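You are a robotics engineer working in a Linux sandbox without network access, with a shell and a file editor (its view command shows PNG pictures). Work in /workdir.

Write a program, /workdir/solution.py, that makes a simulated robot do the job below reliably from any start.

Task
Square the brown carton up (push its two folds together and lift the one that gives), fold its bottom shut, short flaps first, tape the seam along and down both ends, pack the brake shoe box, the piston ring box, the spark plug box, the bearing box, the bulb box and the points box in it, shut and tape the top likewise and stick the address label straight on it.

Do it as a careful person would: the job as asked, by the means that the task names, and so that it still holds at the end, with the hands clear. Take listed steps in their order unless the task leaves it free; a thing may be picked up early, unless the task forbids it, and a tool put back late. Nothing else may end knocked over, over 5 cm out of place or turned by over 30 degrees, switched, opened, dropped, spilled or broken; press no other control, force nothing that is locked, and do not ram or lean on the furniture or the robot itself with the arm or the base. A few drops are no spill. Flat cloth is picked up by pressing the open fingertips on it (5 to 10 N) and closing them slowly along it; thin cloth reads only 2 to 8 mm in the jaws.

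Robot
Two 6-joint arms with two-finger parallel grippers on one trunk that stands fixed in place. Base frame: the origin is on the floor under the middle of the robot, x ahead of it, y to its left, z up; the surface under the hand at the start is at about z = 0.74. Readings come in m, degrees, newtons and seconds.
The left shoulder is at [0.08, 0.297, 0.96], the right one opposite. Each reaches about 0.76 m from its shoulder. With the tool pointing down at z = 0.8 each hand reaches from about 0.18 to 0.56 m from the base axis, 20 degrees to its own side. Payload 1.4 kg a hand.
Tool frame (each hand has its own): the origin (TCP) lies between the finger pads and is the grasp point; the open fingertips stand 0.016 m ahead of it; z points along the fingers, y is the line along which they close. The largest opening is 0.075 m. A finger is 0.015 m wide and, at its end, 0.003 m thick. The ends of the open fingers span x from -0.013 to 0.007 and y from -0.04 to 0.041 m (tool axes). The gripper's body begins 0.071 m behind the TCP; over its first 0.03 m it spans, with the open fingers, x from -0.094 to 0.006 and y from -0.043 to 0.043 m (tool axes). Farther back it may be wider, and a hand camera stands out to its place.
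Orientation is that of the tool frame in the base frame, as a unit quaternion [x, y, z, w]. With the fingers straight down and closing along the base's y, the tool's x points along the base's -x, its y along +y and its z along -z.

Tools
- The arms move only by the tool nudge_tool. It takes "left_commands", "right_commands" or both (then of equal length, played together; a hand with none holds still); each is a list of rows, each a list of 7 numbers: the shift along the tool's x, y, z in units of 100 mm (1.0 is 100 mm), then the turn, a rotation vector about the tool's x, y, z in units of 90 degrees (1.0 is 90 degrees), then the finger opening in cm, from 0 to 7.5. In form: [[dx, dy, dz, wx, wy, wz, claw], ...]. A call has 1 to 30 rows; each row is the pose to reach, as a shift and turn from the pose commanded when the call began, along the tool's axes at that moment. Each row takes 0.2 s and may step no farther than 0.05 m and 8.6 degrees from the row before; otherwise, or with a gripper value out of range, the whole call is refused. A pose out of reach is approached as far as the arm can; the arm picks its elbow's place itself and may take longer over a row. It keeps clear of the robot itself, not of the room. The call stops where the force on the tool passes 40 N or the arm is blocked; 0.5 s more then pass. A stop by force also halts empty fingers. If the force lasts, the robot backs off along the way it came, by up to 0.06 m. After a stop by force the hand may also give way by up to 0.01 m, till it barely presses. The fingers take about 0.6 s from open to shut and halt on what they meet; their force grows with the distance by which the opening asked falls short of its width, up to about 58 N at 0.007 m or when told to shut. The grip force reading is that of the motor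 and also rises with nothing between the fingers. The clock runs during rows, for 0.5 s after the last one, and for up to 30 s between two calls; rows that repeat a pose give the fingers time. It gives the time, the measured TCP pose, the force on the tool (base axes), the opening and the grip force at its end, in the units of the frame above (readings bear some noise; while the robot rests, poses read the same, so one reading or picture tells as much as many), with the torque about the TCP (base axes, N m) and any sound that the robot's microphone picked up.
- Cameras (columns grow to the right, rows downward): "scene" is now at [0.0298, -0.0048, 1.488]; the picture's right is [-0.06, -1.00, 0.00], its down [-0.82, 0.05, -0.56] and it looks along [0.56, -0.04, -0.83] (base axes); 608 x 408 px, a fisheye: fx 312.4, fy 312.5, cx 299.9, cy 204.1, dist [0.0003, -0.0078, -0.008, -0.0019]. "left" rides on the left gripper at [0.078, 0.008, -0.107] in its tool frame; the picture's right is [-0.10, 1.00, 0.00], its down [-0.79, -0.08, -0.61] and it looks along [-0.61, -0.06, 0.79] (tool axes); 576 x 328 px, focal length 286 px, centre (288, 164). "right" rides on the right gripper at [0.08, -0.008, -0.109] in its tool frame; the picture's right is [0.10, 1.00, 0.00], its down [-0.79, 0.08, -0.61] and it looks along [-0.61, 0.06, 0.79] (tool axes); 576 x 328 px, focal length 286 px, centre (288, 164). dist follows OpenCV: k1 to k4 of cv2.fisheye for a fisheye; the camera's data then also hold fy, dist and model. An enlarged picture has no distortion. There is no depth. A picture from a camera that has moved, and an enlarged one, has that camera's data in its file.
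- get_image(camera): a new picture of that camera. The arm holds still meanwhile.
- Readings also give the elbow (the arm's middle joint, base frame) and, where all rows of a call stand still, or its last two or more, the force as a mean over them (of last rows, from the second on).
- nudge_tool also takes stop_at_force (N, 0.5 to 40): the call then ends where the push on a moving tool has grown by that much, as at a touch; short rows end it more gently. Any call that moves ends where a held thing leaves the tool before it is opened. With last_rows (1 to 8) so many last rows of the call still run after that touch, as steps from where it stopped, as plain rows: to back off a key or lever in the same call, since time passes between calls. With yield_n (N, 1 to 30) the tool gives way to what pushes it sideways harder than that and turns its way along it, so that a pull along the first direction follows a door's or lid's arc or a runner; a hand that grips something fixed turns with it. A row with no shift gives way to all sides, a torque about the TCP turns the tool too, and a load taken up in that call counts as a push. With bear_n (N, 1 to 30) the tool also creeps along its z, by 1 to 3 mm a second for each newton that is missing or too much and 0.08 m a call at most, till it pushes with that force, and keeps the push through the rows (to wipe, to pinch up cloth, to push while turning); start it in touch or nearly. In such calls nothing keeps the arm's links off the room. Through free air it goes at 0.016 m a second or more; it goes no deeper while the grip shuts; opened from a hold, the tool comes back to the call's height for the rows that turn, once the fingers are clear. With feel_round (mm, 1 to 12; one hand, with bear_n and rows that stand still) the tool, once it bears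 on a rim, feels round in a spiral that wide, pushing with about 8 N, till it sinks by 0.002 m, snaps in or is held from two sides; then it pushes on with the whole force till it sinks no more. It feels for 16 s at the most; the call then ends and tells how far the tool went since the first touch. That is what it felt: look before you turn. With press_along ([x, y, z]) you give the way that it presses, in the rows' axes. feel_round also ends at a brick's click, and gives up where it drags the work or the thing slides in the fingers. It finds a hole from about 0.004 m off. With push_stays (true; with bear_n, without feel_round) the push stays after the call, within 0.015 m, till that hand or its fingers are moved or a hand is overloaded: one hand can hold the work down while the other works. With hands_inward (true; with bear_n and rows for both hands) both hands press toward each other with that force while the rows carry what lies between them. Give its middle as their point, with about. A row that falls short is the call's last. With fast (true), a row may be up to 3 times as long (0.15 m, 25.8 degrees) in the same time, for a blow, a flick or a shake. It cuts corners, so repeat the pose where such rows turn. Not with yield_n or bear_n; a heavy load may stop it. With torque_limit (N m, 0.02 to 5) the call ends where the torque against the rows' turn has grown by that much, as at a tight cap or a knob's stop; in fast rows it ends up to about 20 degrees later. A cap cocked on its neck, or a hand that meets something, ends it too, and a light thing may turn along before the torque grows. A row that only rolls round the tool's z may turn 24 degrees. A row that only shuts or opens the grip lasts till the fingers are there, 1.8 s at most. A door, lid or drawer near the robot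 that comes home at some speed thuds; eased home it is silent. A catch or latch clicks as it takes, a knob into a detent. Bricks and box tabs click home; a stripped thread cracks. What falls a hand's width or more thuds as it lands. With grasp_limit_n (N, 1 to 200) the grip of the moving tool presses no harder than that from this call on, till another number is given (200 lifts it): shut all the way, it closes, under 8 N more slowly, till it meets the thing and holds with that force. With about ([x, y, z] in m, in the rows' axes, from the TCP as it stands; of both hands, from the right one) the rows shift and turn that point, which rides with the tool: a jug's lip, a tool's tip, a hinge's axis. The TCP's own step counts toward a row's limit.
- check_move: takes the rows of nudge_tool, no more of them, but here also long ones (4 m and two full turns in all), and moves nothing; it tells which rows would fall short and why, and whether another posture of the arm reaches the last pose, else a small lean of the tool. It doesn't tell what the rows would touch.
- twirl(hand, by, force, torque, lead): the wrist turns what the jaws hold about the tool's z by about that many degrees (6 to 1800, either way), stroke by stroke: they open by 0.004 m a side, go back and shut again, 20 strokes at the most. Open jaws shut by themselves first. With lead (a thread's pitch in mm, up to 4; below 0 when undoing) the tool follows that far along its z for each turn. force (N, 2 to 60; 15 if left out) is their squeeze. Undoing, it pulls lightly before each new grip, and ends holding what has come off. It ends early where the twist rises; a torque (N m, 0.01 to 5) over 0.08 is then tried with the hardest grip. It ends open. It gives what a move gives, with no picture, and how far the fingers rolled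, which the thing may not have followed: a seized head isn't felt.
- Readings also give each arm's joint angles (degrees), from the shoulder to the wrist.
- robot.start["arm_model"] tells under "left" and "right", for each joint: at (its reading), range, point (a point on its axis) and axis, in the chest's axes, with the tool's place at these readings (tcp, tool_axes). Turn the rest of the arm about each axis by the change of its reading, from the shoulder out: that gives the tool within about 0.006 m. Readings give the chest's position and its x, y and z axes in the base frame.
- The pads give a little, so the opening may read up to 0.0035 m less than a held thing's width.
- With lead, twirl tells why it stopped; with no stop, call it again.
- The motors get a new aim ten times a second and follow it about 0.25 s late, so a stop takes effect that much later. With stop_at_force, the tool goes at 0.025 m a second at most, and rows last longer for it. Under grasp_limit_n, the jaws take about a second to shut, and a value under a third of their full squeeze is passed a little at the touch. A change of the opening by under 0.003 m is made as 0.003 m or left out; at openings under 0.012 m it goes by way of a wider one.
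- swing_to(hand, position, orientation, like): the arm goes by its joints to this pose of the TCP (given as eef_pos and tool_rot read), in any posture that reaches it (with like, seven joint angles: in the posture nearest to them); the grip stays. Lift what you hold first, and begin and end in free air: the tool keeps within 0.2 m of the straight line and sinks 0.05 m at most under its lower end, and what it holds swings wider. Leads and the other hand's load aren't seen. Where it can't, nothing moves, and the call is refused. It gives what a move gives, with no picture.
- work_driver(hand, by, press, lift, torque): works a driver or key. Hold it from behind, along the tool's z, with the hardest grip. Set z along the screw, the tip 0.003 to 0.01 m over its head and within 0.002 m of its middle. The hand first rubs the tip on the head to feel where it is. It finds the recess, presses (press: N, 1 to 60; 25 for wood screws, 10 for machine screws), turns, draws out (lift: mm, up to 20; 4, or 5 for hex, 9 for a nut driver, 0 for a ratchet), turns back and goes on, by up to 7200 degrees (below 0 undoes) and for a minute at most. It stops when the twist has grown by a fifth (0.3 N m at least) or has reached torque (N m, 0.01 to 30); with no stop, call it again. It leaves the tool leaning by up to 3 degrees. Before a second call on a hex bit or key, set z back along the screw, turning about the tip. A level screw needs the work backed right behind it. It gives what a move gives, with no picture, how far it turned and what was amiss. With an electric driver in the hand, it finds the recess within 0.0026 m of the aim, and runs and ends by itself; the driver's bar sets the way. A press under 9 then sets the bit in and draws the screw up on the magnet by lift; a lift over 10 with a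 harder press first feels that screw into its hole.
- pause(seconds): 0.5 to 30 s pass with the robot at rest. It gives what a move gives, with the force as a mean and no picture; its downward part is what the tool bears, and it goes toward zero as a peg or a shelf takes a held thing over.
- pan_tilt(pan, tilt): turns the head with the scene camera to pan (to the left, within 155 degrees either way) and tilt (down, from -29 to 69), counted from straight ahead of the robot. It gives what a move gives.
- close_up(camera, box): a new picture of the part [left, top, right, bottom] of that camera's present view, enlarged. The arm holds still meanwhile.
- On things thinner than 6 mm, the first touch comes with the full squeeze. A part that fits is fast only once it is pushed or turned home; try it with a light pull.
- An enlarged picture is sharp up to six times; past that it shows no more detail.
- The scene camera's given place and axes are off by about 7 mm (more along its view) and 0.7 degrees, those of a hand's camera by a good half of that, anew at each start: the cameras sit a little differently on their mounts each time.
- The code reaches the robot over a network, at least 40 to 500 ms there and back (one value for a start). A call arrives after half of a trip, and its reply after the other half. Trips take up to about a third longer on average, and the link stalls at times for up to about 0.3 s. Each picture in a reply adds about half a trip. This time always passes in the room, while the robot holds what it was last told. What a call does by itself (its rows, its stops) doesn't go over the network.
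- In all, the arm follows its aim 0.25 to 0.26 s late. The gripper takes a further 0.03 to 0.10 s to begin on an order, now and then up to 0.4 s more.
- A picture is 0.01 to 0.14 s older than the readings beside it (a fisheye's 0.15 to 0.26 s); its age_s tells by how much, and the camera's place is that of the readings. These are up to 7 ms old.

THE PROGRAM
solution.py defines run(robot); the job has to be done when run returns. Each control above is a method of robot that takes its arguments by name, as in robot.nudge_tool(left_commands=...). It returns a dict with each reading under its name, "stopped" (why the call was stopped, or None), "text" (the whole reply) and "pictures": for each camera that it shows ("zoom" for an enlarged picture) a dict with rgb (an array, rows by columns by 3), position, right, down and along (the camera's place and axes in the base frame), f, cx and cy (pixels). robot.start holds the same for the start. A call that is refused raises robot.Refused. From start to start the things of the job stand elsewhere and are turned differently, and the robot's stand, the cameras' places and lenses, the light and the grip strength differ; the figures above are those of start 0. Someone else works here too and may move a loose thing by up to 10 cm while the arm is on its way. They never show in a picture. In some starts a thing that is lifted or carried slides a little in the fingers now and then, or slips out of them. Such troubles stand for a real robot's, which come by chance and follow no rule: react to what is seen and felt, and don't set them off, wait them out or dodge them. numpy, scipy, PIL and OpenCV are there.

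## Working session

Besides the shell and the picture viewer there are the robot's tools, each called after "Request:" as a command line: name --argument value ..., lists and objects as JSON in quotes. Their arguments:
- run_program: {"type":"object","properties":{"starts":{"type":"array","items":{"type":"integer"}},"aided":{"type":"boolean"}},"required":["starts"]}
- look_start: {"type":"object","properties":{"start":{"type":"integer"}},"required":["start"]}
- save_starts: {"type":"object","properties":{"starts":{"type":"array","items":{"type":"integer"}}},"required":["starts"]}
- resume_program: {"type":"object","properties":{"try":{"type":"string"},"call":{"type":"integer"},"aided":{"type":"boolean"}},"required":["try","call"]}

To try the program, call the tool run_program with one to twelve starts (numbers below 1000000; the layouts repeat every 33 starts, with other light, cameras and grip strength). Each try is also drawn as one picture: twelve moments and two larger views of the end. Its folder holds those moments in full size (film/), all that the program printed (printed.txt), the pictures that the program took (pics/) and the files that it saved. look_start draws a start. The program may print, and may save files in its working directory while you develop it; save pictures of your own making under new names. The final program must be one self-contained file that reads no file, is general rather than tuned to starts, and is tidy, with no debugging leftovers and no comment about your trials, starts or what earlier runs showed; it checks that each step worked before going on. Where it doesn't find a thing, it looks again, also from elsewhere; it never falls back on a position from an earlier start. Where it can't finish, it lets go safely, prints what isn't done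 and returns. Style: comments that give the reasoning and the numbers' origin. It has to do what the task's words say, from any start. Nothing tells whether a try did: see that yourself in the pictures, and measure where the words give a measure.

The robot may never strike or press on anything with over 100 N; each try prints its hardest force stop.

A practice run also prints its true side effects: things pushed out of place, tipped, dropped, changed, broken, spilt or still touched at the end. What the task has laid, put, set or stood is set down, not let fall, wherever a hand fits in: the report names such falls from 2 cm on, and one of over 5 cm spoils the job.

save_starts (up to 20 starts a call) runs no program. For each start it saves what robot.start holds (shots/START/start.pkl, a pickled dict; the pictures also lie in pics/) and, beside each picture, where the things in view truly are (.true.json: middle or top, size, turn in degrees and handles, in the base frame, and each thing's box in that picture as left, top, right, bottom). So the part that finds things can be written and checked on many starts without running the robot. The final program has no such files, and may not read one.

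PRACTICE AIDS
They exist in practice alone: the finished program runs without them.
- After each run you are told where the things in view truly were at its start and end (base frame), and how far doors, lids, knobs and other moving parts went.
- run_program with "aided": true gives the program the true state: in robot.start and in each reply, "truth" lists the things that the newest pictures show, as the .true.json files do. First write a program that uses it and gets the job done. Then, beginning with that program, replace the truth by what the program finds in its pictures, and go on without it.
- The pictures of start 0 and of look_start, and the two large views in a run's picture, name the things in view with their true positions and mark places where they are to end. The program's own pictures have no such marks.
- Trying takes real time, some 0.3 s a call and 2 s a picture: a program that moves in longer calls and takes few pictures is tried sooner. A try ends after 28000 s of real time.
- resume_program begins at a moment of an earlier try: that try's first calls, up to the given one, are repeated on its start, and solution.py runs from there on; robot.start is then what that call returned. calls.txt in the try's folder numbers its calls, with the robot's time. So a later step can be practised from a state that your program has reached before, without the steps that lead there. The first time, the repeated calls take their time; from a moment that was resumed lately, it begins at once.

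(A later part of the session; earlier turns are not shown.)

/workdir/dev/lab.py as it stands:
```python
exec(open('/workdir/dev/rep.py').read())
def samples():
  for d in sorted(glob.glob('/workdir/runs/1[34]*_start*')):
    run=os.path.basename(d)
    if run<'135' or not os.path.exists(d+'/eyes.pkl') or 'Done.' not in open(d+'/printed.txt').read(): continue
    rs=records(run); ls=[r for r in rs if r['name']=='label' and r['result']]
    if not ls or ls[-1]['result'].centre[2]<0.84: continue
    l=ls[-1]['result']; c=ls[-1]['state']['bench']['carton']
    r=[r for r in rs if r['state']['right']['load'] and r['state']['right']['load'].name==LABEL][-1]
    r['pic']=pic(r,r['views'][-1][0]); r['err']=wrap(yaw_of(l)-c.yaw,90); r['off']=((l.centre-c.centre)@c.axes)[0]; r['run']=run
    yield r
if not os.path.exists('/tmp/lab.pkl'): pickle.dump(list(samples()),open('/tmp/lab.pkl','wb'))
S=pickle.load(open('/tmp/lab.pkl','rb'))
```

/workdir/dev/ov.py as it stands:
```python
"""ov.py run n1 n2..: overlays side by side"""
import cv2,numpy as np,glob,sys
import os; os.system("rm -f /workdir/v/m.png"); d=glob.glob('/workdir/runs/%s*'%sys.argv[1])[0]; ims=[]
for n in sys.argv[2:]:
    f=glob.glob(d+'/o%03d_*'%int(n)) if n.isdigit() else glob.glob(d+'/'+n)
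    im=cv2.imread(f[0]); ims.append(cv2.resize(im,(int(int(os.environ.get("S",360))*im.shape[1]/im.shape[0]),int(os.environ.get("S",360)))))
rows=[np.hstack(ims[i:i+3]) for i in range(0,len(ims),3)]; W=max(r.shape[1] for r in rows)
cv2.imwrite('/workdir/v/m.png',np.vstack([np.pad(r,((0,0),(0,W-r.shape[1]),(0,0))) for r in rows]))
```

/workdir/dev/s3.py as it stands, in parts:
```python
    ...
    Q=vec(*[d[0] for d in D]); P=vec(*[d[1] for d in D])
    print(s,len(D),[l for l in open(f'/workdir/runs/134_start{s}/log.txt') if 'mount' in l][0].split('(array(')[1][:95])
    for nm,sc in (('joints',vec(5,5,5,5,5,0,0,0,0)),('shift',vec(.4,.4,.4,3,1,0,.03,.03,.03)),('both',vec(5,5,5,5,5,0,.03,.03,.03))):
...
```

View /workdir/runs/146_start194/film.png

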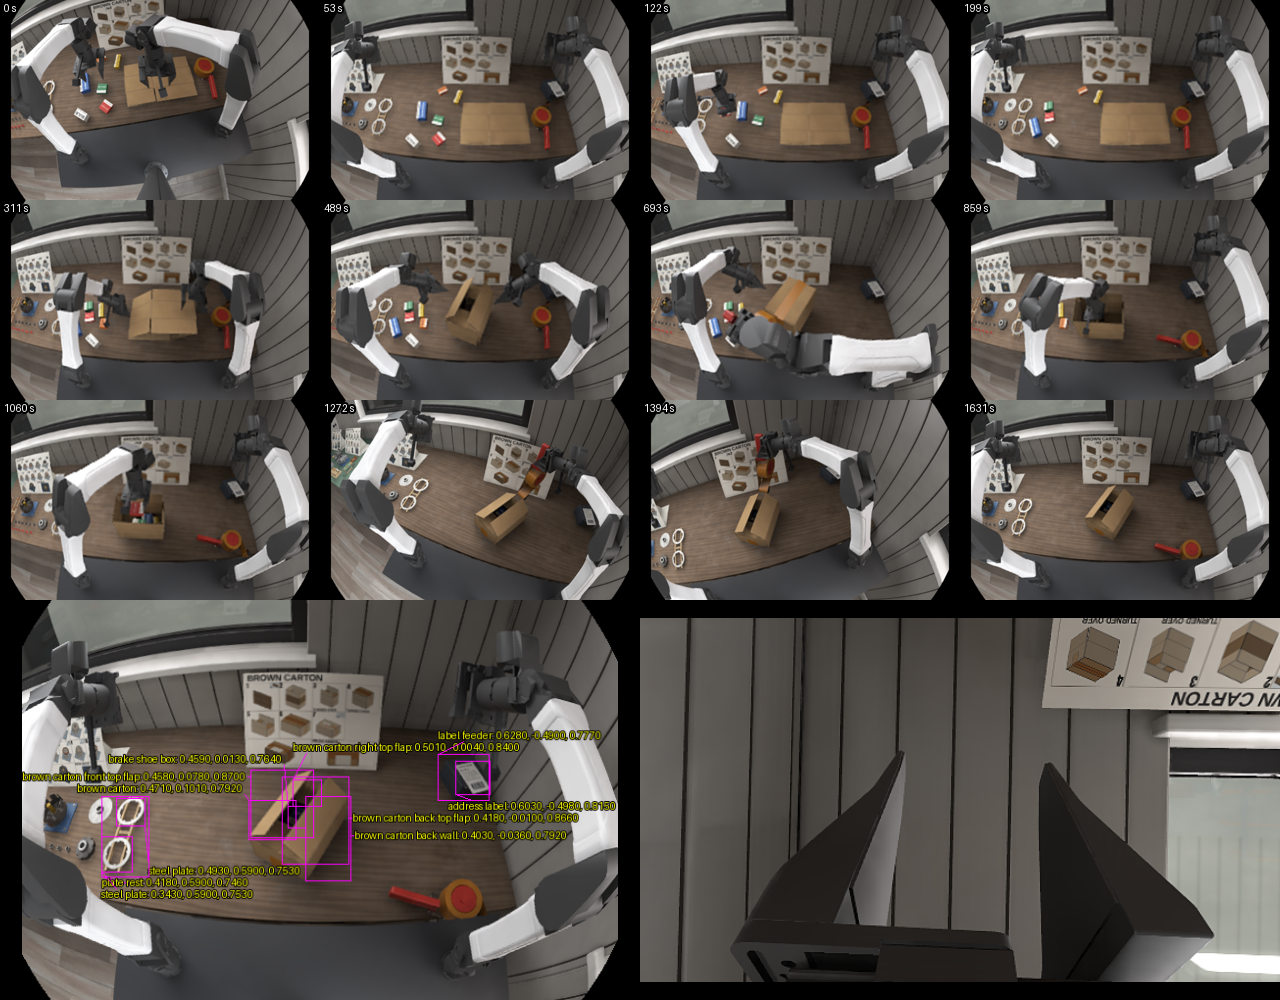

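```bash
cd /workdir; dev/m 146_start194 757 794 | cut -c1-160; echo ...; dev/m 146_start194 860 1002 | cut -c1-160
```

```text
757 carton Carton [.405 .035 66.75 0. 52.5 90. 52.5 90.] 
757 ===== 12 taping the top real 1362
758 gun (array([.268, -.391, .769]), -107)
759 carton Carton [.405 .034 67. .938 56.25 90. 52.5 90.] 
759 > slide_stroke
761 l [.494 .114 .81] e[2 1 2] r [.318 -.045 .808] e[1 -1 0] 
762 l [.495 .113 .809] e[2 0 1] r [.316 -.044 .808] e[-1 0 0] 
763 l [.492 .113 .806] e[-1 0 -2] r [.316 -.044 .808] e[-1 0 0] 
764 l [.492 .113 .806] e[-1 0 -2] r [.316 -.044 .807] e[-2 0 -1] 
765 carton Carton [.405 .034 67. .188 56.25 90. 52.5 90.] 
766 l [.516 .073 .81] e[-3 -3 2] F2 r [.341 -.015 .81] e[-10 2 2] F2 
767 l [.532 .098 .81] e[-1 -4 2] r [.337 -.042 0.8] e[1 1 -8] 
770 carton Carton [.423 .038 58.5 -.188 56.25 90. 51.25 90.] 
770 > take_gun True
772 gun (array([.287, -.396, .769]), 30)
774 gun (array([.268, -.391, .769]), -107)
776 r [.28 -.303 .796] e[2 1 3] o59.8 
777 r [.279 -.304 .79] e[1 1 2] o59.8 
778 r [.279 -.304 .789] e[1 0 1] o59.8 
779 r [.278 -.304 .747] e[0 0 -1] o59.8 
780 r [.276 -.305 .747] e[-2 -1 -1] o21.8 
781 r [.185 -.476 .842] e[-5 -3 -3] o21.8 
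781 > lay_tape
782 carton Carton [.423 .038 58.5 -.562 56.25 90. 50. 90.] 
784 held gun False [0. 0. 0.] 
787 held gun False [0. 0. 0.] 
790 held gun True [23. -22. 2.] 
794 l [.372 .069 .926] e[0 0 0] 
...
860 r [.262 -.295 .795] e[1 1 2] o59.8 
861 r [.261 -.295 .79] e[1 1 2] o59.8 
862 r [.261 -.295 .789] e[1 1 1] o59.8 
863 r [.262 -.296 .748] e[2 1 0] o59.8 
864 r [.259 -.299 .748] e[-1 -2 0] o21.8 
865 r [.157 -.465 .841] e[-5 -5 -3] o21.8 
865 > lay_tape
866 carton Carton [.424 .038 58.25 .375 90. 90. 56.25 90.] 
868 held gun False [0. 0. 0.] 
871 held gun False [0. 0. 0.] 
874 held gun True [24. -25. 2.] 
878 l [.373 .069 .924] e[0 0 -2] 
879 l [.372 .069 .925] e[-1 0 -1] 
880 carton Carton [.424 .038 58.25 .188 90. 90. 55. 90.] 
881 l [.365 .074 .848] e[-8 5 2] F10 
882 l [.359 .065 .845] e[-14 -4 -1] r3 F14 o35.7 
883 r [.577 -.049 .821] e[19 -4 8] r3 o21.8 
884 r [.573 -.05 .819] e[44 -22 4] r7 F2 o21.8 
885 r [.572 -.054 .815] e[1 -1 0] F2 o21.8 
886 r [.572 -.055 .823] e[-1 -1 -2] F2 o21.8 
887 r [.571 -.055 .828] e[-1 -1 -1] F2 o21.8 
888 r [.572 -.054 .832] e[0 -1 -1] F2 o21.8 
889 r [.572 -.054 .836] e[0 0 -1] F2 o21.8 
890 r [.572 -.054 .84] e[0 0 -1] F2 o21.8 
891 r [.569 -.053 .845] e[-3 1 0] F2 o21.8 
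892 r [.567 -.052 .847] e[-5 2 -2] F2 o21.8 
893 r [.585 -.062 .851] e[4 -3 4] o21.8 
894 r [.584 -.06 .808] e[5 -2 10] o21.8 
895 r [.582 -.06 .802] e[3 -2 3] o21.8 
896 r [.57 -.05 .794] e[-2 4 -4] F5 o21.8 
897 r [.57 -.05 .795] e[-2 4 -11] F5 o21.8 
898 r [.568 -.053 .803] e[-4 1 -12] F5 o21.8 
899 r [.568 -.053 .816] e[-4 1 -6] F5 o21.8 
900 r [.568 -.053 .823] e[-4 1 -5] F5 o21.8 
901 r [.567 -.053 .828] e[-5 1 -2] F5 o21.8 
902 r [.582 -.058 .841] e[1 1 14] o21.8 
903 r [.583 -.058 .814] e[4 0 16] o21.8 
904 r [.581 -.059 .808] e[2 0 9] o21.8 
905 r [.58 -.059 .804] e[2 -1 5] o21.8 
906 r [.58 -.058 .801] e[1 0 3] o21.8 
907 r [.567 -.05 .793] e[-5 4 -6] F7 o21.8 
908 r [.566 -.051 .793] e[-6 3 -14] F7 o21.8 
909 r [.565 -.053 .802] e[-7 1 -12] F7 o21.8 
910 r [.565 -.053 .816] e[-7 1 -6] F7 o21.8 
911 r [.565 -.052 .823] e[-7 2 -4] F7 o21.8 
912 r [.566 -.051 .829] e[-6 3 0] F7 o21.8 
913 r [.581 -.059 .84] e[1 1 10] o21.8 
914 r [.584 -.059 .815] e[5 -1 16] o21.8 
915 r [.582 -.059 .808] e[4 -1 9] o21.8 
916 r [.581 -.059 .802] e[2 0 4] o21.8 
917 r [.566 -.049 .796] e[-6 5 -3] F8 o21.8 
918 r [.566 -.049 .796] e[-6 5 -10] F8 o21.8 
919 r [.564 -.052 .802] e[-8 2 -12] F8 o21.8 
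920 r [.564 -.052 .813] e[-8 2 -8] F8 o21.8 
921 r [.564 -.051 .823] e[-8 3 -5] F8 o21.8 
922 r [.564 -.05 .828] e[-8 4 -2] F8 o21.8 
923 r [.564 -.115 .928] e[7 0 -10] o21.8 
923 PRINT the tape has not been laid in one piece; trying again
924 l [.361 .062 .852] e[3 -3 7] o35.7 r [.567 -.116 .93] e[3 -1 3] o21.8 
925 l [.347 .073 .878] e[-1 1 -2] o35.5 
926 r [.572 -.115 .955] e[8 0 7] o21.8 
927 r [.573 -.115 .974] e[9 0 7] o21.8 
928 r [.572 -.116 .995] e[8 0 7] o21.8 
929 r [.569 -.115 1.009] e[6 0 1] o21.8 
930 r [.575 -.109 1.018] e[11 6 -10] r3 o21.8 
932 carton Carton [.429 .045 53.25 .75 88.75 90. 56.25 90.] 
934 r [.179 -.469 .806] e[17 -10 12] r4 o21.8 
935 r [.162 -.463 .798] e[0 -4 4] r3 o21.8 
936 r [.159 -.463 .797] e[-3 -4 3] r3 o21.8 
937 r [.159 -.463 .797] e[-3 -4 3] r4 o21.8 
938 r [.16 -.463 .797] e[-2 -3 3] r4 o21.8 
939 r [.156 -.46 .781] e[-7 -1 10] r4 o21.8 
940 r [.157 -.459 .779] e[-5 0 12] r4 o21.8 
941 r [.159 -.456 .77] e[-3 4 3] r3 o50.7 
942 r [.231 -.279 .809] e[-6 9 -17] o50.9 
943 ===== 12 taping the top real 1797
944 gun (array([.214, -.374, .769]), -110)
945 carton Carton [.429 .045 53.25 .188 90. 90. 55. 90.] 
945 > slide_stroke
947 l [.451 .16 .807] e[-1 0 -1] r [.403 -.07 .807] e[-2 0 -1] 
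948 l [.451 .16 .807] e[-1 0 -1] r [.405 -.07 .808] e[0 0 0] 
949 carton Carton [.429 .045 53.25 .188 90. 90. 55. 90.] 
950 l [.427 .125 .802] e[-5 0 -6] F2 r [.44 -.062 .814] e[1 3 6] F2 
951 l [.444 .146 .811] e[-2 -5 3] r [.427 -.089 .805] e[4 3 -3] 
953 carton Carton [.436 .032 61. 1.688 90. 90. 60. 90.] 
953 > move_gun
953 > take_gun False
955 gun None
957 gun (array([.214, -.374, .769]), -110)
959 r [.233 -.278 .794] e[2 1 1] r3 o59.7 
960 r [.232 -.279 .789] e[1 0 1] r3 o59.7 
961 ! right hand out of reach, approached as far as the arm can: row 1 (row 1: the arm would meet the robot's body; short by .006 
961 r [.233 -.278 .786] e[0 0 0] o59.7 
961 PRINT a pose was out of reach; trying again
962 l [.489 .407 1.122] e[0 -1 0] r [.233 -.279 .786] e[0 0 0] o59.7 
963 r [.229 -.277 .822] e[-5 -2 -4] o59.7 
964 r [.232 -.272 .86] e[-4 -2 -5] o59.7 
969 ===== 12 taping the top real 1845
970 gun (array([.214, -.374, .769]), -110)
971 carton Carton [.436 .033 61. 1.688 90. 90. 57.5 90.] 
971 > move_gun
971 > take_gun False
973 gun None
975 gun (array([.214, -.374, .769]), -110)
977 r [.232 -.278 .795] e[1 2 2] r3 o59.7 
978 r [.232 -.278 .79] e[0 2 2] r3 o59.7 
979 r [.232 -.278 .788] e[0 2 0] r3 o59.7 
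980 r [.23 -.28 .787] e[-1 0 -1] o59.7 
981 ! right hand out of reach, approached as far as the arm can: row 1 (row 1: the arm would meet the robot's body; short by .007 
981 r [.231 -.28 .787] e[0 0 0] o59.7 
981 PRINT a pose was out of reach; trying again
982 l [.489 .408 1.124] e[0 0 0] r [.231 -.28 .787] e[0 0 0] o59.7 
983 r [.228 -.278 .822] e[-5 -2 -4] o59.7 
984 r [.231 -.274 .861] e[-4 -3 -4] o59.7 
989 ===== 12 taping the top real 1877
990 gun (array([.214, -.374, .769]), -110)
991 carton Carton [.436 .033 61. 1.688 90. 90. 57.5 90.] 
991 > move_gun
991 > take_gun False
993 gun None
995 gun (array([.214, -.374, .769]), -110)
997 r [.235 -.278 .796] e[3 2 3] r3 o59.7 
998 r [.234 -.278 .79] e[3 2 2] r3 o59.7 
999 r [.231 -.279 .789] e[0 0 1] r3 o59.7 
1000 ! right hand out of reach, approached as far as the arm can: row 1 (row 1: the arm would meet the robot's body; short by .006
1000 r [.232 -.279 .787] e[0 0 0] o59.7 
1000 PRINT Stopped: a pose was out of reach. Not done: taping the top, sticking on the label, putting the tape gun back
1001 l [.49 .408 1.128] e[0 0 0] r [.232 -.279 .787] e[0 0 0] o59.7 
1002 r [.227 -.276 .821] e[-7 -2 -5] o59.7 
```

```bash
cd /workdir; dev/m 146_start194 329 400 | cut -c1-160; ls runs/146_start194 | tail -40 | tr '\n' ' '
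```

```text
329 carton Carton [.408 .03 72. -4.312 88.75 90. 60. 90.] 
329 ===== 6 taping the bottom real 560
330 gun (array([.428, -.369, .769]), -8)
331 carton Carton [.408 .03 71.5 -4.125 90. 90. 60. 90.] 
331 > slide_stroke
333 l [.442 .132 .882] e[0 1 0] r [.376 -.071 .882] e[1 -1 0] 
334 carton Carton [.408 .031 71.5 -4.688 90. 90. 60. 90.] 
335 l [.467 .096 .879] e[-9 -4 -3] F5 r [.391 -.041 .883] e[-4 0 1] F5 
336 l [.489 .122 .882] e[-1 -5 0] r [.38 -.066 .878] e[0 1 -4] 
338 carton Carton [.434 .026 61. -5.062 90. 90. 60. 90.] 
338 > move_gun
338 > take_gun False
340 gun (array([.428, -.37 , .769]), -8)
341 r [.337 -.373 .797] e[2 -1 4] o60.5 
342 r [.337 -.374 .791] e[2 -2 3] o60.5 
343 r [.335 -.373 .788] e[0 -1 0] o60.5 
344 r [.337 -.373 .75] e[1 -1 2] o60.5 
345 r [.335 -.371 .748] e[0 1 0] o21.8 
346 r [.517 -.43 .835] e[-3 3 -8] o21.8 
348 r [.222 -.485 .795] e[4 0 1] o21.8 
349 r [.217 -.486 .794] e[-1 0 0] o21.8 
350 r [.217 -.486 .772] e[-1 0 1] o21.8 
351 r [.212 -.481 .761] e[-5 4 -6] o21.8 
352 r [.213 -.485 .765] e[-4 1 -2] o50.9 
353 r [.277 -.303 .823] e[-7 0 -4] o50.9 
355 gun (array([.277, -.394, .769]), -103)
355 > take_gun True
357 gun (array([.297, -.397, .769]), 33)
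359 gun (array([.276, -.394, .769]), -104)
361 r [.284 -.305 .796] e[2 1 3] o59.8 
362 r [.282 -.305 .791] e[1 1 3] o59.8 
363 r [.282 -.305 .789] e[1 1 1] o59.8 
364 r [.282 -.305 .747] e[0 1 -1] o59.8 
365 r [.281 -.307 .748] e[-1 -1 0] o21.8 
366 r [.199 -.486 .841] e[-7 -4 -4] o21.8 
366 > lay_tape
367 carton Carton [.434 .026 61. -3.938 90. 90. 58.75 90.] 
369 held gun False [0. 0. 0.] 
372 held gun True [8. 29. -0.] 
376 carton Carton [.435 .027 61.5 -4.5 70. 90. 61.25 90.] 
377 l [.375 .058 .922] e[-6 3 2] F10 
378 l [.372 .056 .918] e[-9 1 -2] F14 o35.4 
379 r [.566 -.046 .897] e[-4 3 10] o21.8 
380 r [.534 -.034 .877] e[-7 0 -12] F2 o21.8 
381 r [.536 -.031 .882] e[-1 0 -7] F2 o21.8 
382 r [.535 -.031 .892] e[-1 -1 -7] F2 o21.8 
383 r [.535 -.031 .904] e[-1 0 1] F2 o21.8 
384 r [.536 -.03 .908] e[0 0 1] F2 o21.8 
385 r [.536 -.031 .915] e[0 0 4] F2 o21.8 
386 r [.536 -.03 .917] e[0 0 2] F2 o21.8 
387 r [.535 -.029 .921] e[-1 1 2] F2 o21.8 
388 r [.532 -.028 .927] e[-4 2 4] F2 o21.8 
389 r [.542 -.031 .933] e[-2 4 7] o21.8 
390 r [.54 -.034 .869] e[-3 1 -9] o21.8 
391 r [.539 -.034 .869] e[-4 0 -9] o21.8 
392 r [.544 -.033 .878] e[1 1 0] o21.8 
393 ! heard: rip
393 r [.532 -.028 .882] e[-3 2 4] F6 o21.8 
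394 r [.532 -.028 .883] e[-4 2 -3] F6 o21.8 
395 r [.531 -.029 .894] e[-4 2 0] F6 o21.8 
396 ! heard: rip
396 r [.531 -.029 .904] e[-5 1 3] F6 o21.8 
397 r [.531 -.029 .912] e[-5 1 5] F6 o21.8 
398 r [.538 -.03 .917] e[0 2 5] o21.8 
399 r [.54 -.03 .946] e[2 2 4] o21.8 
400 r [.517 -.019 .935] e[1 1 -5] o21.8 
o752_carton.jpg o757_carton.jpg o758_gun.jpg o759_carton.jpg o765_carton.jpg o770_carton.jpg o772_gun.jpg o774_gun.jpg o782_carton.jpg o784_held.jpg o787_held.jpg o790_held.jpg o795_carton.jpg o846_carton.jpg o856_gun.jpg o857_carton.jpg o859_gun.jpg o866_carton.jpg o868_held.jpg o871_held.jpg o874_held.jpg o880_carton.jpg o932_carton.jpg o944_gun.jpg o945_carton.jpg o949_carton.jpg o953_carton.jpg o955_gun.jpg o957_gun.jpg o970_gun.jpg o971_carton.jpg o973_gun.jpg o975_gun.jpg o990_gun.jpg o991_carton.jpg o993_gun.jpg o995_gun.jpg pics printed.txt solution.py 
```

```bash
cd /workdir; grep -n "def held_gun" -A48 src/e_eyes.py; S=520 python dev/ov.py 146_start194 369 372 784 787 790 874
```

```text
349:    def held_gun(self, arm, held):
350-        """The gun in the hand, in tool axes. It may have swivelled between the pads, and the
351-        wrist's error shifts it along the seam; its height is known best, and is left as it is.
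352-        What counts is the roller, so only the tape that runs to it is fitted."""
353-        def posed(p):
354-            axes = held.axes @ rot(Y, p[1])
355-            return Gun(held.at(Gun.GRIP + p[0] * Y) - axes @ Gun.GRIP, axes)
356-
357-        def band(p):
358-            return [arm.tip + posed(p).band() @ arm.axes.T]
359-
360-        view = self.view(arm.contact(), 0.24)
361-        weights = 2.0 * view.mask("orange") - 1
362-        p = max(grid([0], range(-24, 25, 3)).T, key=lambda p: (weights * view.draw(band(p))).sum())
363-        for radius in (0.07, 0.045):
364-            near = view.cover(np.r_[arm.tip + arm.axes @ posed(p).at(Gun.ROLLER), 0][None], radius)
365-            p, score = view.fit(weights * near, band, p, (0.005, 2), 2e-3)
366-        return posed(p) if score > 0.6 * view.draw(band(p))[near].sum() else None
367-
368-    def clutter(self, known):
369-        """Blocks round whatever else lies on the left part of the table."""
370-        view = self.view(vec(0.45, 0.45, TABLE), 0.8)
371-        own = cv2.dilate(view.draw([part for thing in known for part in thing.parts()]),
372-                         view.brush(vec(0.45, 0.45, TABLE), 0.025))
373-        xs, ys = np.arange(self.edge + 0.02, self.edge + 0.45, 0.004), np.arange(0.3, 0.75, 0.004)
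374-        points = grid(xs, ys, [TABLE]).T.reshape(len(xs), len(ys), 3)
375-        other = view.sample(~(view.mask("wood") | view.hidden | (own > 0)), points).astype(np.uint8)
376-        other = cv2.dilate(cv2.erode(other, np.ones((2, 2))), np.ones((5, 5)))
377-        count, labels = cv2.connectedComponents(other)
378-        ends = [(points[labels == k].min(0), points[labels == k].max(0)) for k in range(1, count)
379-                if (labels == k).sum() > 60]
380-        return [lying((low + high) / 2, 0, (high - low) / 2 + 0.025 * Z) for low, high in ends]
381-
382-    def label(self, near, height, size=0.3):
383-        """The label lying level at a height: a patch of its size, brighter than the carton."""
384-        view = self.view(vec(near[0], near[1], height), size)
385-        paper = (view.mask("grey") | view.white) & (view.draw(self.card.parts()) == 0)
386-        found = [(0, None)]
387-
388-        def posed(p):
389-            return Block(vec(p[0], p[1], height), rot(Z, p[2]), LABEL_HALF)
390-
391-        for level in (0.5, 0.7, 0.9):  # log brightness above the table; the paper has 0.9 to 1.2
392-            bright = paper & (view.light > view.table_light() + level)
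393-            bright = cv2.morphologyEx(bright.astype(np.uint8), cv2.MORPH_CLOSE,
394-                                      view.brush(near, 0.008)) > 0  # wider than the print
395-            for patch in view.patches(bright, 0.004, most=0.014):
396-                points = view.locate(patch, height)
397-                x, y, _ = points.mean(0)
```

View /workdir/v/m.png

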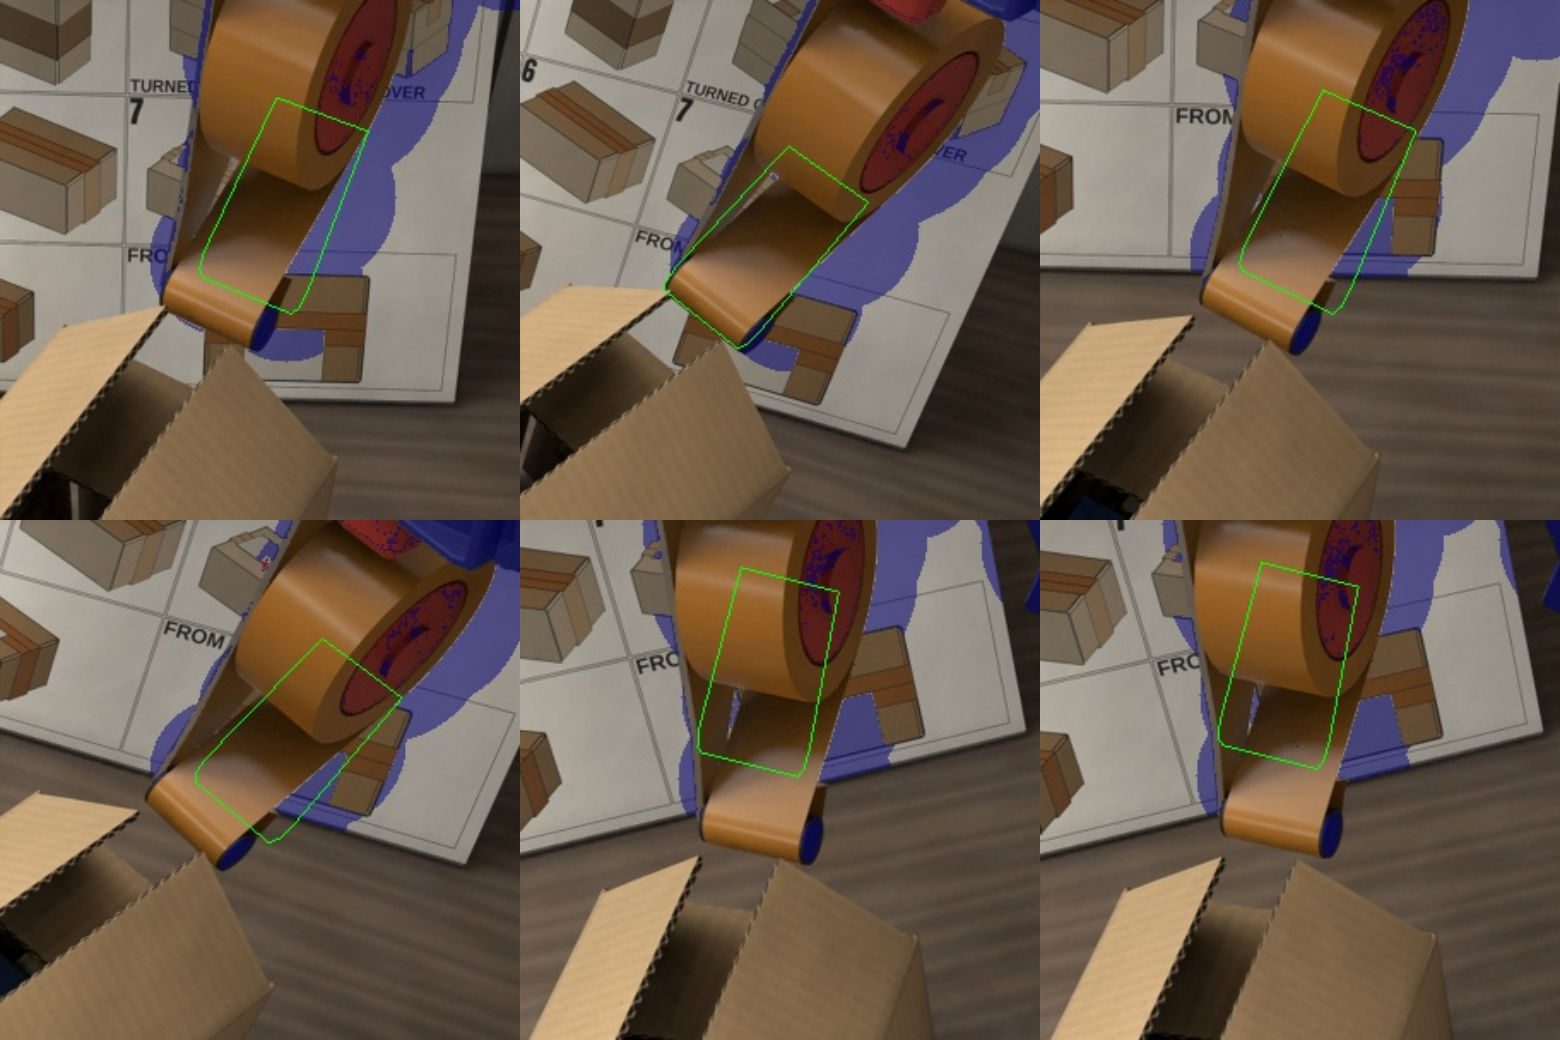

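```bash
cd /workdir; cat dev/rep.py; grep -n "def mask" -A40 src/c_view.py; grep -n "def fit" -A32 src/c_view.py; grep -n "class Gun" -A62 src/d_things.py; grep -a "held gun" runs/14[3-6]_*/log.txt | awk '{print $1,$2,$6,$7,$8,$9,$10}' | sed 's/runs\///; s/\/log.txt//' | paste - - - | cut -c1-170
```

```text
"""replay of recorded vision calls"""
exec(open('/workdir/dev/base.py').read())
def thaw(o):
    if isinstance(o, tuple) and o[0] == '@': return globals()[o[1]](**thaw(o[2]))
    if isinstance(o, dict): return {k: thaw(v) for k, v in o.items()}
    if isinstance(o, list): return [thaw(v) for v in o]
    return o
def records(run):
    d=glob.glob(f'/workdir/runs/{run}*')[0]; f=open(d+'/eyes.pkl','rb'); out=[]
    while True:
        try: r=pickle.load(f)
        except EOFError: return out
        r['dir']=d; r['state']=thaw(r['state']); r['args']=thaw(r['args']); r['result']=thaw(r['result']); out.append(r)
@lru_cache
def sums(d): return {int(cv2.imread(f).sum()):f for f in glob.glob(d+'/pics/*zoom*.png')}
def pic(r,n): return loadpic(sums(r['dir'])[n] if n>1e5 else sorted(glob.glob(r['dir']+'/pics/*zoom*.png'))[-1])
def viewof(r,k=-1,shrink=2):
    n,h=r['views'][k]; e=r['state']['eyes']; v=View(pic(r,n),e['mount'],e['cast'],shrink); v.hidden=np.unpackbits(h)[:v.hidden.size].reshape(v.shape)>0; return v
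def bench_of(r):
    class Rb:
        class Refused(Exception): pass
        start=dict(text='',**{h+k:v for h,y in(('left',.25),('right',-.25)) for k,v in (('_eef_pos',vec(.3,y,.95)),('_tool_rot',[0,1,0,0]),('_opening',.075))})
    b=Bench(Rb); st=r['state']
    for k,o in dict(bench=b,eyes=b.eyes,left=b.left,right=b.right).items(): vars(o).update(st[k])
    return b
59:    def mask(self, *colours):
60-        found = np.zeros(self.shape, bool)
61-        for colour in colours:
62-            low, high = np.transpose(COLOURS[colour])
63-            found |= ((self.chroma > low) & (self.chroma < high)).all(-1)
64-            if colour == "card":
65-                found |= self.glare & (self.chroma[..., 1] > 0.2) & (self.chroma[..., 1] < high[1])
66-        return found
67-
68-    def likeness_to_card(self):
69-        """From -1 to 1. Shade can shift the table's colour halfway to the carton's, so the line
70-        between the two is drawn softly, and where the fewest pixels lie."""
71-        brown, yellowness = self.mask("wood", "card"), self.chroma[..., 1]
72-        levels = np.arange(0.24, 0.335, 0.01)
73-        counts = (abs(yellowness[brown][:, None] - levels) < 0.02).sum(0) + 1
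74-        level = levels[np.argmin(counts * (1 + 10 * abs(levels - 0.28)))]
75-        likeness = np.where(brown, np.clip((yellowness - level) / 0.05, -1, 1), -1)
76-        return np.where(self.glare & self.mask("card"), 1, likeness)
77-
78-    def table_light(self):
79-        wood = self.light[self.mask("wood")]
80-        return np.median(wood if len(wood) else self.light)
81-
82-    def draw(self, parts):
83-        """The silhouette of a body made of convex parts, each given by its corner points."""
84-        canvas = np.zeros(self.shape, np.uint8)
85-        for part in parts:
86-            hull = cv2.convexHull(np.rint(self.project(part) * 16).astype(np.int32))
87-            cv2.fillConvexPoly(canvas, hull, 1, shift=4)
88-        return canvas
89-
90-    def cover(self, spheres, margin):
91-        """The pixels that these spheres, grown by a margin, may hide."""
92-        canvas = np.zeros(self.shape, np.uint8)
93-        radii = (spheres[:, 3] + margin) * self.scale(spheres[:, :3])
94-        for pixel, radius in zip(self.project(spheres[:, :3]), radii):
95-            cv2.circle(canvas, np.rint(pixel).astype(int).tolist(), int(radius), 1, -1)
96-        return canvas > 0
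97-
98-    def sample(self, image, points):
99-        """The values of a map of this view at a grid of points."""
111:    def fit(self, weights, parts, start, scales, prior=0.0, finest=0.04):
112-        """Parameters for which the silhouette of parts(parameters) gathers the most weight.
113-
114-        A pattern search that tries each parameter alone and in pairs, so as not to stall on a
115-        ridge. With prior, straying from the start costs that share of the area per scale squared.
116-        """
117-        weights = weights.astype(np.float32)
118-        start, scales = np.asarray(start, float), np.asarray(scales, float)
119-        cost = np.asarray(prior) * self.draw(parts(start)).sum()
120-
121-        def score(p):
122-            canvas = self.draw(parts(p))
123-            gathered = cv2.mean(weights, canvas)[0] * cv2.countNonZero(canvas)
124-            return gathered - (cost * ((p - start) / scales)**2).sum()
125-
126-        single = np.eye(len(start))
127-        pairs = [a + sign * b for i, a in enumerate(single[:3]) for b in single[i + 1:]
128-                 for sign in (-1, 1)]
129-        best, value, size = start, score(start), 1.0
130-        while size > finest:
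131-            before = value
132-            for direction, sign in product([*single, *pairs], (-1, 1)):
133-                while (tried := score(trial := best + sign * size * direction * scales)) > value:
134-                    best, value = trial, tried
135-            size *= 1 if value > before + 0.002 * abs(before) else 0.5
136-        return best, value
137-
138-
112:class Gun:
113-    """The tape gun. Its x runs from the handle to the roller and its z along the roll's axle."""
114-
115-    origin: np.ndarray
116-    axes: np.ndarray
117-    HEIGHT = TABLE + 0.029  # of the origin while it lies on its side
118-    WEIGHT, CENTRE = 4.3, vec(0.04, 0, 0)  # from the joint torques while it is held
119-    ROLL, ROLL_RADIUS = vec(0.036, 0.01, 0), 0.055
120-    ROLLER, ROLLER_RADIUS = vec(0.1415, -0.05, 0), 0.012
121-    HANDLE = 0.025  # its width
122-    GRIP = vec(-0.05, -0.016, 0)  # on the handle, as near the roll as the fingers can go
123-    SPHERES = vec(*[(x, -0.016, 0, 0.016) for x in np.linspace(-0.14, -0.04, 6)],
124-                  *[(*(vec(0.036, 0.01, 0) + 0.029 * heading(a)), 0.028)
125-                    for a in range(0, 360, 45)],
126-                  *[(0.1415, -0.05, z, 0.012) for z in (-0.016, 0, 0.016)],
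127-                  *[(0.11, -0.025, z, 0.017) for z in (-0.011, 0.011)])
128-
129-    @property
130-    def centre(self):
131-        return self.at(self.CENTRE)
132-
133-    def at(self, point):
134-        return self.origin + self.axes @ point
135-
136-    def blocks(self):
137-        return [Block(self.at(centre), self.axes, vec(*half)) for centre, half in (
138-            ((-0.0875, -0.016, 0), (0.066, 0.0125, 0.012)), (self.ROLL, (0.05, 0.05, 0.027)),
139-            ((0.12, -0.035, 0), (0.033, 0.028, 0.027)))]
140-
141-    def parts(self):
142-        """What shows red or orange: the handle and the roll."""
143-        rim = self.ROLL + self.ROLL_RADIUS * rot(Z, np.arange(0, 360, 15))[:, :, 0]
144-        roll = np.vstack([rim + 0.025 * Z, rim - 0.025 * Z])
145-        return [self.blocks()[0].corners(), self.origin + roll @ self.axes.T]
146-
147-    def band(self):
148-        """The tape, 0.048 wide, on its way from the roll round the roller."""
149-        rim = self.ROLLER + self.ROLLER_RADIUS * rot(Z, np.arange(0, 360, 45))[:, :, 0]
150-        edge = np.vstack([rim, self.ROLL + self.ROLL_RADIUS * X])
151-        return self.origin + np.vstack([edge + 0.024 * Z, edge - 0.024 * Z]) @ self.axes.T
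152-
153-    def points(self):
154-        return placed(self.SPHERES, self.origin, self.axes)
155-
156-
157-def lying(point, yaw, half):
158-    """A block that lies on the table."""
159-    return Block(vec(point[0], point[1], TABLE + half[2]), rot(Z, yaw), half)
160-
161-
162-def yaw_of(thing):
163-    return bearing(thing.axes[:, 0])
164-
165-
166-def shifted(before, now, distance=0.012, angle=6, period=180):
167-    """Whether a thing has left its place by more than two sightings of it differ."""
168-    return (norm((now.centre - before.centre)[:2]) > distance
169-            or abs(wrap(yaw_of(now) - yaw_of(before), period)) > angle)
170-
171-
172-def wall_at(y):
173-    return Block(vec(0.5, y - 0.2, 1), np.eye(3), vec(1, 0.2, 1))
174-
143_start147:426 708.0 [-2. 4. 0.]  	143_start147:816 1412.4 [-3. 3. 0.]  	143_start156:380 580.1 [-5. 14. 0.]  
143_start156:789 1303.6 [-4. 17. 0.]  	143_start157:326 656.3 [ 0. 4. -0.] 	143_start157:750 1523.0 [3. 4. 0.]  
143_start158:408 762.6 [-10. -2. 0.]  	143_start158:810 1552.5 [-10. -2. 0.]  	143_start159:367 594.9 [-3. 14. -0.]  
143_start159:801 1317.7 [ 1. 13. -0.] 	143_start160:368 775.9 [-1. 15. -0.]  	143_start160:761 1637.8 [ 2. 15. -0.] 
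143_start161:378 728.4 [10. -5. 0.]  	143_start161:452 861.1 [11. -2. 0.]  	143_start161:524 991.2 [0. 0. 0.]  
143_start161:527 993.4 [ 1. 33. -0.] 	143_start161:962 1844.0 [ 2. 29. -0.] 	143_start162:403 780.6 [ 3. 18. -0.] 
143_start162:792 1548.7 [ 5. 21. -0.] 	143_start163:357 628.4 [ -3. -10. 0.] 	143_start163:810 1464.9 [-5. -9. 0.]  
143_start164:386 670.0 [ 2. 10. -0.] 	143_start165:384 759.1 [36. 17. 3.]  	143_start165:807 1637.6 [ 1. 16. -0.] 
143_start166:386 762.1 [-5. 12. 0.]  	143_start166:794 1574.8 [-3. 11. 0.]  	144_start163:365 643.1 [ -4. -10. 0.] 
144_start163:835 1504.3 [ -2. -11. -0.] 	144_start164:363 655.7 [-2. 8. -0.]  	144_start164:797 1454.5 [-2. 10. 0.]  
144_start167:391 675.8 [-1. 8. -0.]  	144_start167:832 1437.0 [-3. 9. -0.]  	144_start168:357 588.7 [-8. 4. 0.]  
144_start168:739 1231.0 [ 3. 5. -0.] 	144_start169:413 782.6 [ 4. 14. -0.] 	144_start169:900 1725.3 [ 5. 14. -0.] 
144_start170:305 604.1 [ 1. 4. -0.] 	144_start170:740 1453.5 [4. 5. 0.]  	144_start171:302 534.0 [-3. 11. 0.]  
144_start171:709 1271.0 [-1. 8. 0.]  	144_start172:322 522.0 [-5. -6. 0.]  	144_start172:399 655.3 [-5. -5. 0.]  
144_start172:478 791.1 [-10. -5. 0.]  	144_start172:859 1415.2 [-5. -5. 0.]  	144_start173:375 580.0 [-13. 5. 0.]  
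144_start173:786 1272.6 [5. 5. 0.]  	144_start174:322 623.5 [2. 6. 0.]  	144_start174:733 1415.3 [ 4. 7. -0.] 
144_start175:334 632.8 [5. 3. 0.]  	144_start175:777 1460.8 [5. 2. 0.]  	144_start176:294 542.0 [-9. 5. 0.]  
144_start176:721 1330.8 [-7. 6. 0.]  	145_start177:387 614.1 [-11. 3. 0.]  	145_start177:964 1520.4 [95. 21. 23.]  
145_start177:1064 1671.5 [-9. 3. 0.]  	145_start178:352 754.3 [-17. -4. 1.]  	145_start178:779 1646.0 [-18. -2. 1.]  
145_start179:395 757.7 [-1. 9. -0.]  	145_start179:801 1561.0 [-0. 8. 0.]  	145_start180:371 692.7 [35. 3. 3.]  
145_start180:421 800.4 [7. 8. 0.]  	145_start180:830 1572.8 [-8. 6. 0.]  	145_start181:327 532.9 [-11. -7. 0.]  
145_start181:785 1284.2 [-10. -8. 0.]  	145_start182:352 704.8 [-1. 13. -0.]  	145_start182:807 1623.0 [-3. 13. 0.]  
145_start183:347 632.6 [ 0. 12. -0.] 	145_start183:727 1334.1 [ 2. 9. -0.] 	145_start184:332 606.0 [-9. 10. 0.]  
145_start184:719 1317.7 [-7. 8. 0.]  	145_start185:369 733.5 [-9. 12. 0.]  	145_start185:768 1530.6 [-10. 9. 0.]  
145_start186:420 706.5 [5. 7. 0.]  	145_start186:869 1532.6 [4. 8. 0.]  	145_start187:332 576.1 [-7. 14. 0.]  
145_start187:720 1266.3 [-7. 13. 0.]  	145_start188:365 654.3 [-0. 16. -0.]  	145_start188:773 1405.0 [ 2. 15. -0.] 
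146_start177:428 663.9 [-10. 6. 0.]  	146_start177:874 1389.9 [-7. 4. 0.]  	146_start178:347 722.2 [-13. -1. 1.]  
146_start178:757 1582.1 [-15. 1. 1.]  	146_start181:359 580.3 [-13. -7. 0.]  	146_start181:800 1302.7 [-13. -5. 1.]  
146_start189:385 679.6 [-11. 19. 0.]  	146_start189:788 1389.9 [-12. 18. 0.]  	146_start190:346 552.1 [46. 4. 5.]  
146_start190:426 691.1 [15. 5. 0.]  	146_start190:866 1444.1 [7. 7. 0.]  	146_start191:411 679.5 [-17. 5. 1.]  
146_start191:792 1342.1 [-17. 2. 1.]  	146_start192:358 629.6 [-5. 14. 0.]  	146_start192:745 1331.9 [ 5. 15. -0.] 
146_start193:361 620.0 [ 0. 14. -0.] 	146_start193:767 1341.8 [ 0. 15. -0.] 	146_start194:369 589.6 [0. 0. 0.]  
146_start194:372 591.0 [ 8. 29. -0.] 	146_start194:784 1270.2 [0. 0. 0.]  	146_start194:787 1271.7 [0. 0. 0.]  
146_start194:790 1273.5 [ 23. -22. 2.] 	146_start194:868 1390.9 [0. 0. 0.]  	146_start194:871 1392.4 [0. 0. 0.]  
146_start194:874 1394.2 [ 24. -25. 2.] 	146_start195:389 617.8 [ 9. 17. 0.] 	146_start195:782 1265.0 [ 7. 18. 0.] 
146_start198:348 568.2 [ 3. 14. -0.] 	146_start198:765 1275.3 [ 3. 15. -0.] 	146_start199:352 642.6 [-2. 9. -0.]  
146_start199:761 1399.9 [-1. 10. 0.]  		
```

```bash
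cd /workdir; grep -n "held" dev/*.py | head -20; cat dev/s_.py | head -50
```

```text
dev/dry.py:32:    def held_gun(s,a,h): return h
dev/dry.py:36:        held=bench.right.load and bench.right.load.name==LABEL
dev/dry.py:37:        if held: s.taken=True
dev/dry.py:40:        return Block(label_spot(bench.carton,0,0),rot(Z,bench.carton.yaw+90),LABEL_HALF) if taken and not held else None
dev/e_.py:16:    axes = rot(Z, 0.045 * (swing + 30) - 0.7 * bench.eyes.held_label(right)) @ axes
dev/e_.py:20:sub('i','''    right.load = replace(gripped, thing=held, contact=held.at(Gun.ROLLER))
dev/e_.py:21:''','''    right.load = replace(gripped, thing=held, contact=held.at(Gun.ROLLER))
dev/e_.py:22:    swivel = norm(turn_between(gripped.thing.axes, held.axes))
dev/e_.py:26:sub('i','''    if norm(turn_between(gripped.thing.axes, held.axes)) < 7:''','''    if swivel < 7:''')
dev/h1.py:26:    B.go(**{h:[pose(s,a,F=np.interp(a,[-10,20,90],[0,3,5])) for a in np.linspace(-10,90,9)] for h,s in HS},v=.012,hold=18); B.pic('scene'); tr(B,'held'); B.st()
dev/h1.py:57:    B.go(**{HN[s]:P,HN[-s]:Q},v=.008,hold=15); B.pic('scene'); tr(B,'held')
dev/h1.py:89:    B.go(**{h:[pose(s,a,F=np.interp(a,[20,50,90],[0,4,7])) for a in np.linspace(20,90,7)] for h,s in HS},v=.012,hold=18); B.pic('scene'); tr(B,'held'); B.st()
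dev/hg.py:7:        errs={int(l.split()[0]):l for l in open(run+'/log.txt',errors='ignore') if 'held gun True' in l}
dev/hg.py:11:            if r['name']=='held_gun' and r['n'] in errs:
dev/redo.py:12:    def held_gun(s,a,h): return h
dev/s2.py:3:    rs=[r for r in records(run) if r['name']=='held_gun' and r['n']<n]; r=rs[-1]; b=bench_of(r); held=r['result']; c=b.carton
dev/s2.py:4:    b.right.load=replace(b.right.load,thing=held,contact=held.at(Gun.ROLLER)); seam=Seam(b); print(run,c.centre,c.yaw,held.at(Gun.ROLLER),turn_between(r['args'][1].axes,held.axes))
dev/s_.py:3:    b=bench_of(r); e=r['state']['eyes']; view=View(r['pic'],e['mount'],e['cast'],1); b.eyes.view=lambda *a,**k:view; print(b.eyes.held_label(b.right), 608/view.scale(b.right.tip))
dev/tp.py:13:    if 'held gun' in l: out[-1].append('held'+re.sub(r'array|\'|[a-z(),.]| +(?= )','',l.split('held gun')[1].strip()))
dev/wrap.py:84:def a_held(s, r, arm, h):
exec(open('lab.py').read())
for r in S[:3]:
    b=bench_of(r); e=r['state']['eyes']; view=View(r['pic'],e['mount'],e['cast'],1); b.eyes.view=lambda *a,**k:view; print(b.eyes.held_label(b.right), 608/view.scale(b.right.tip))
```

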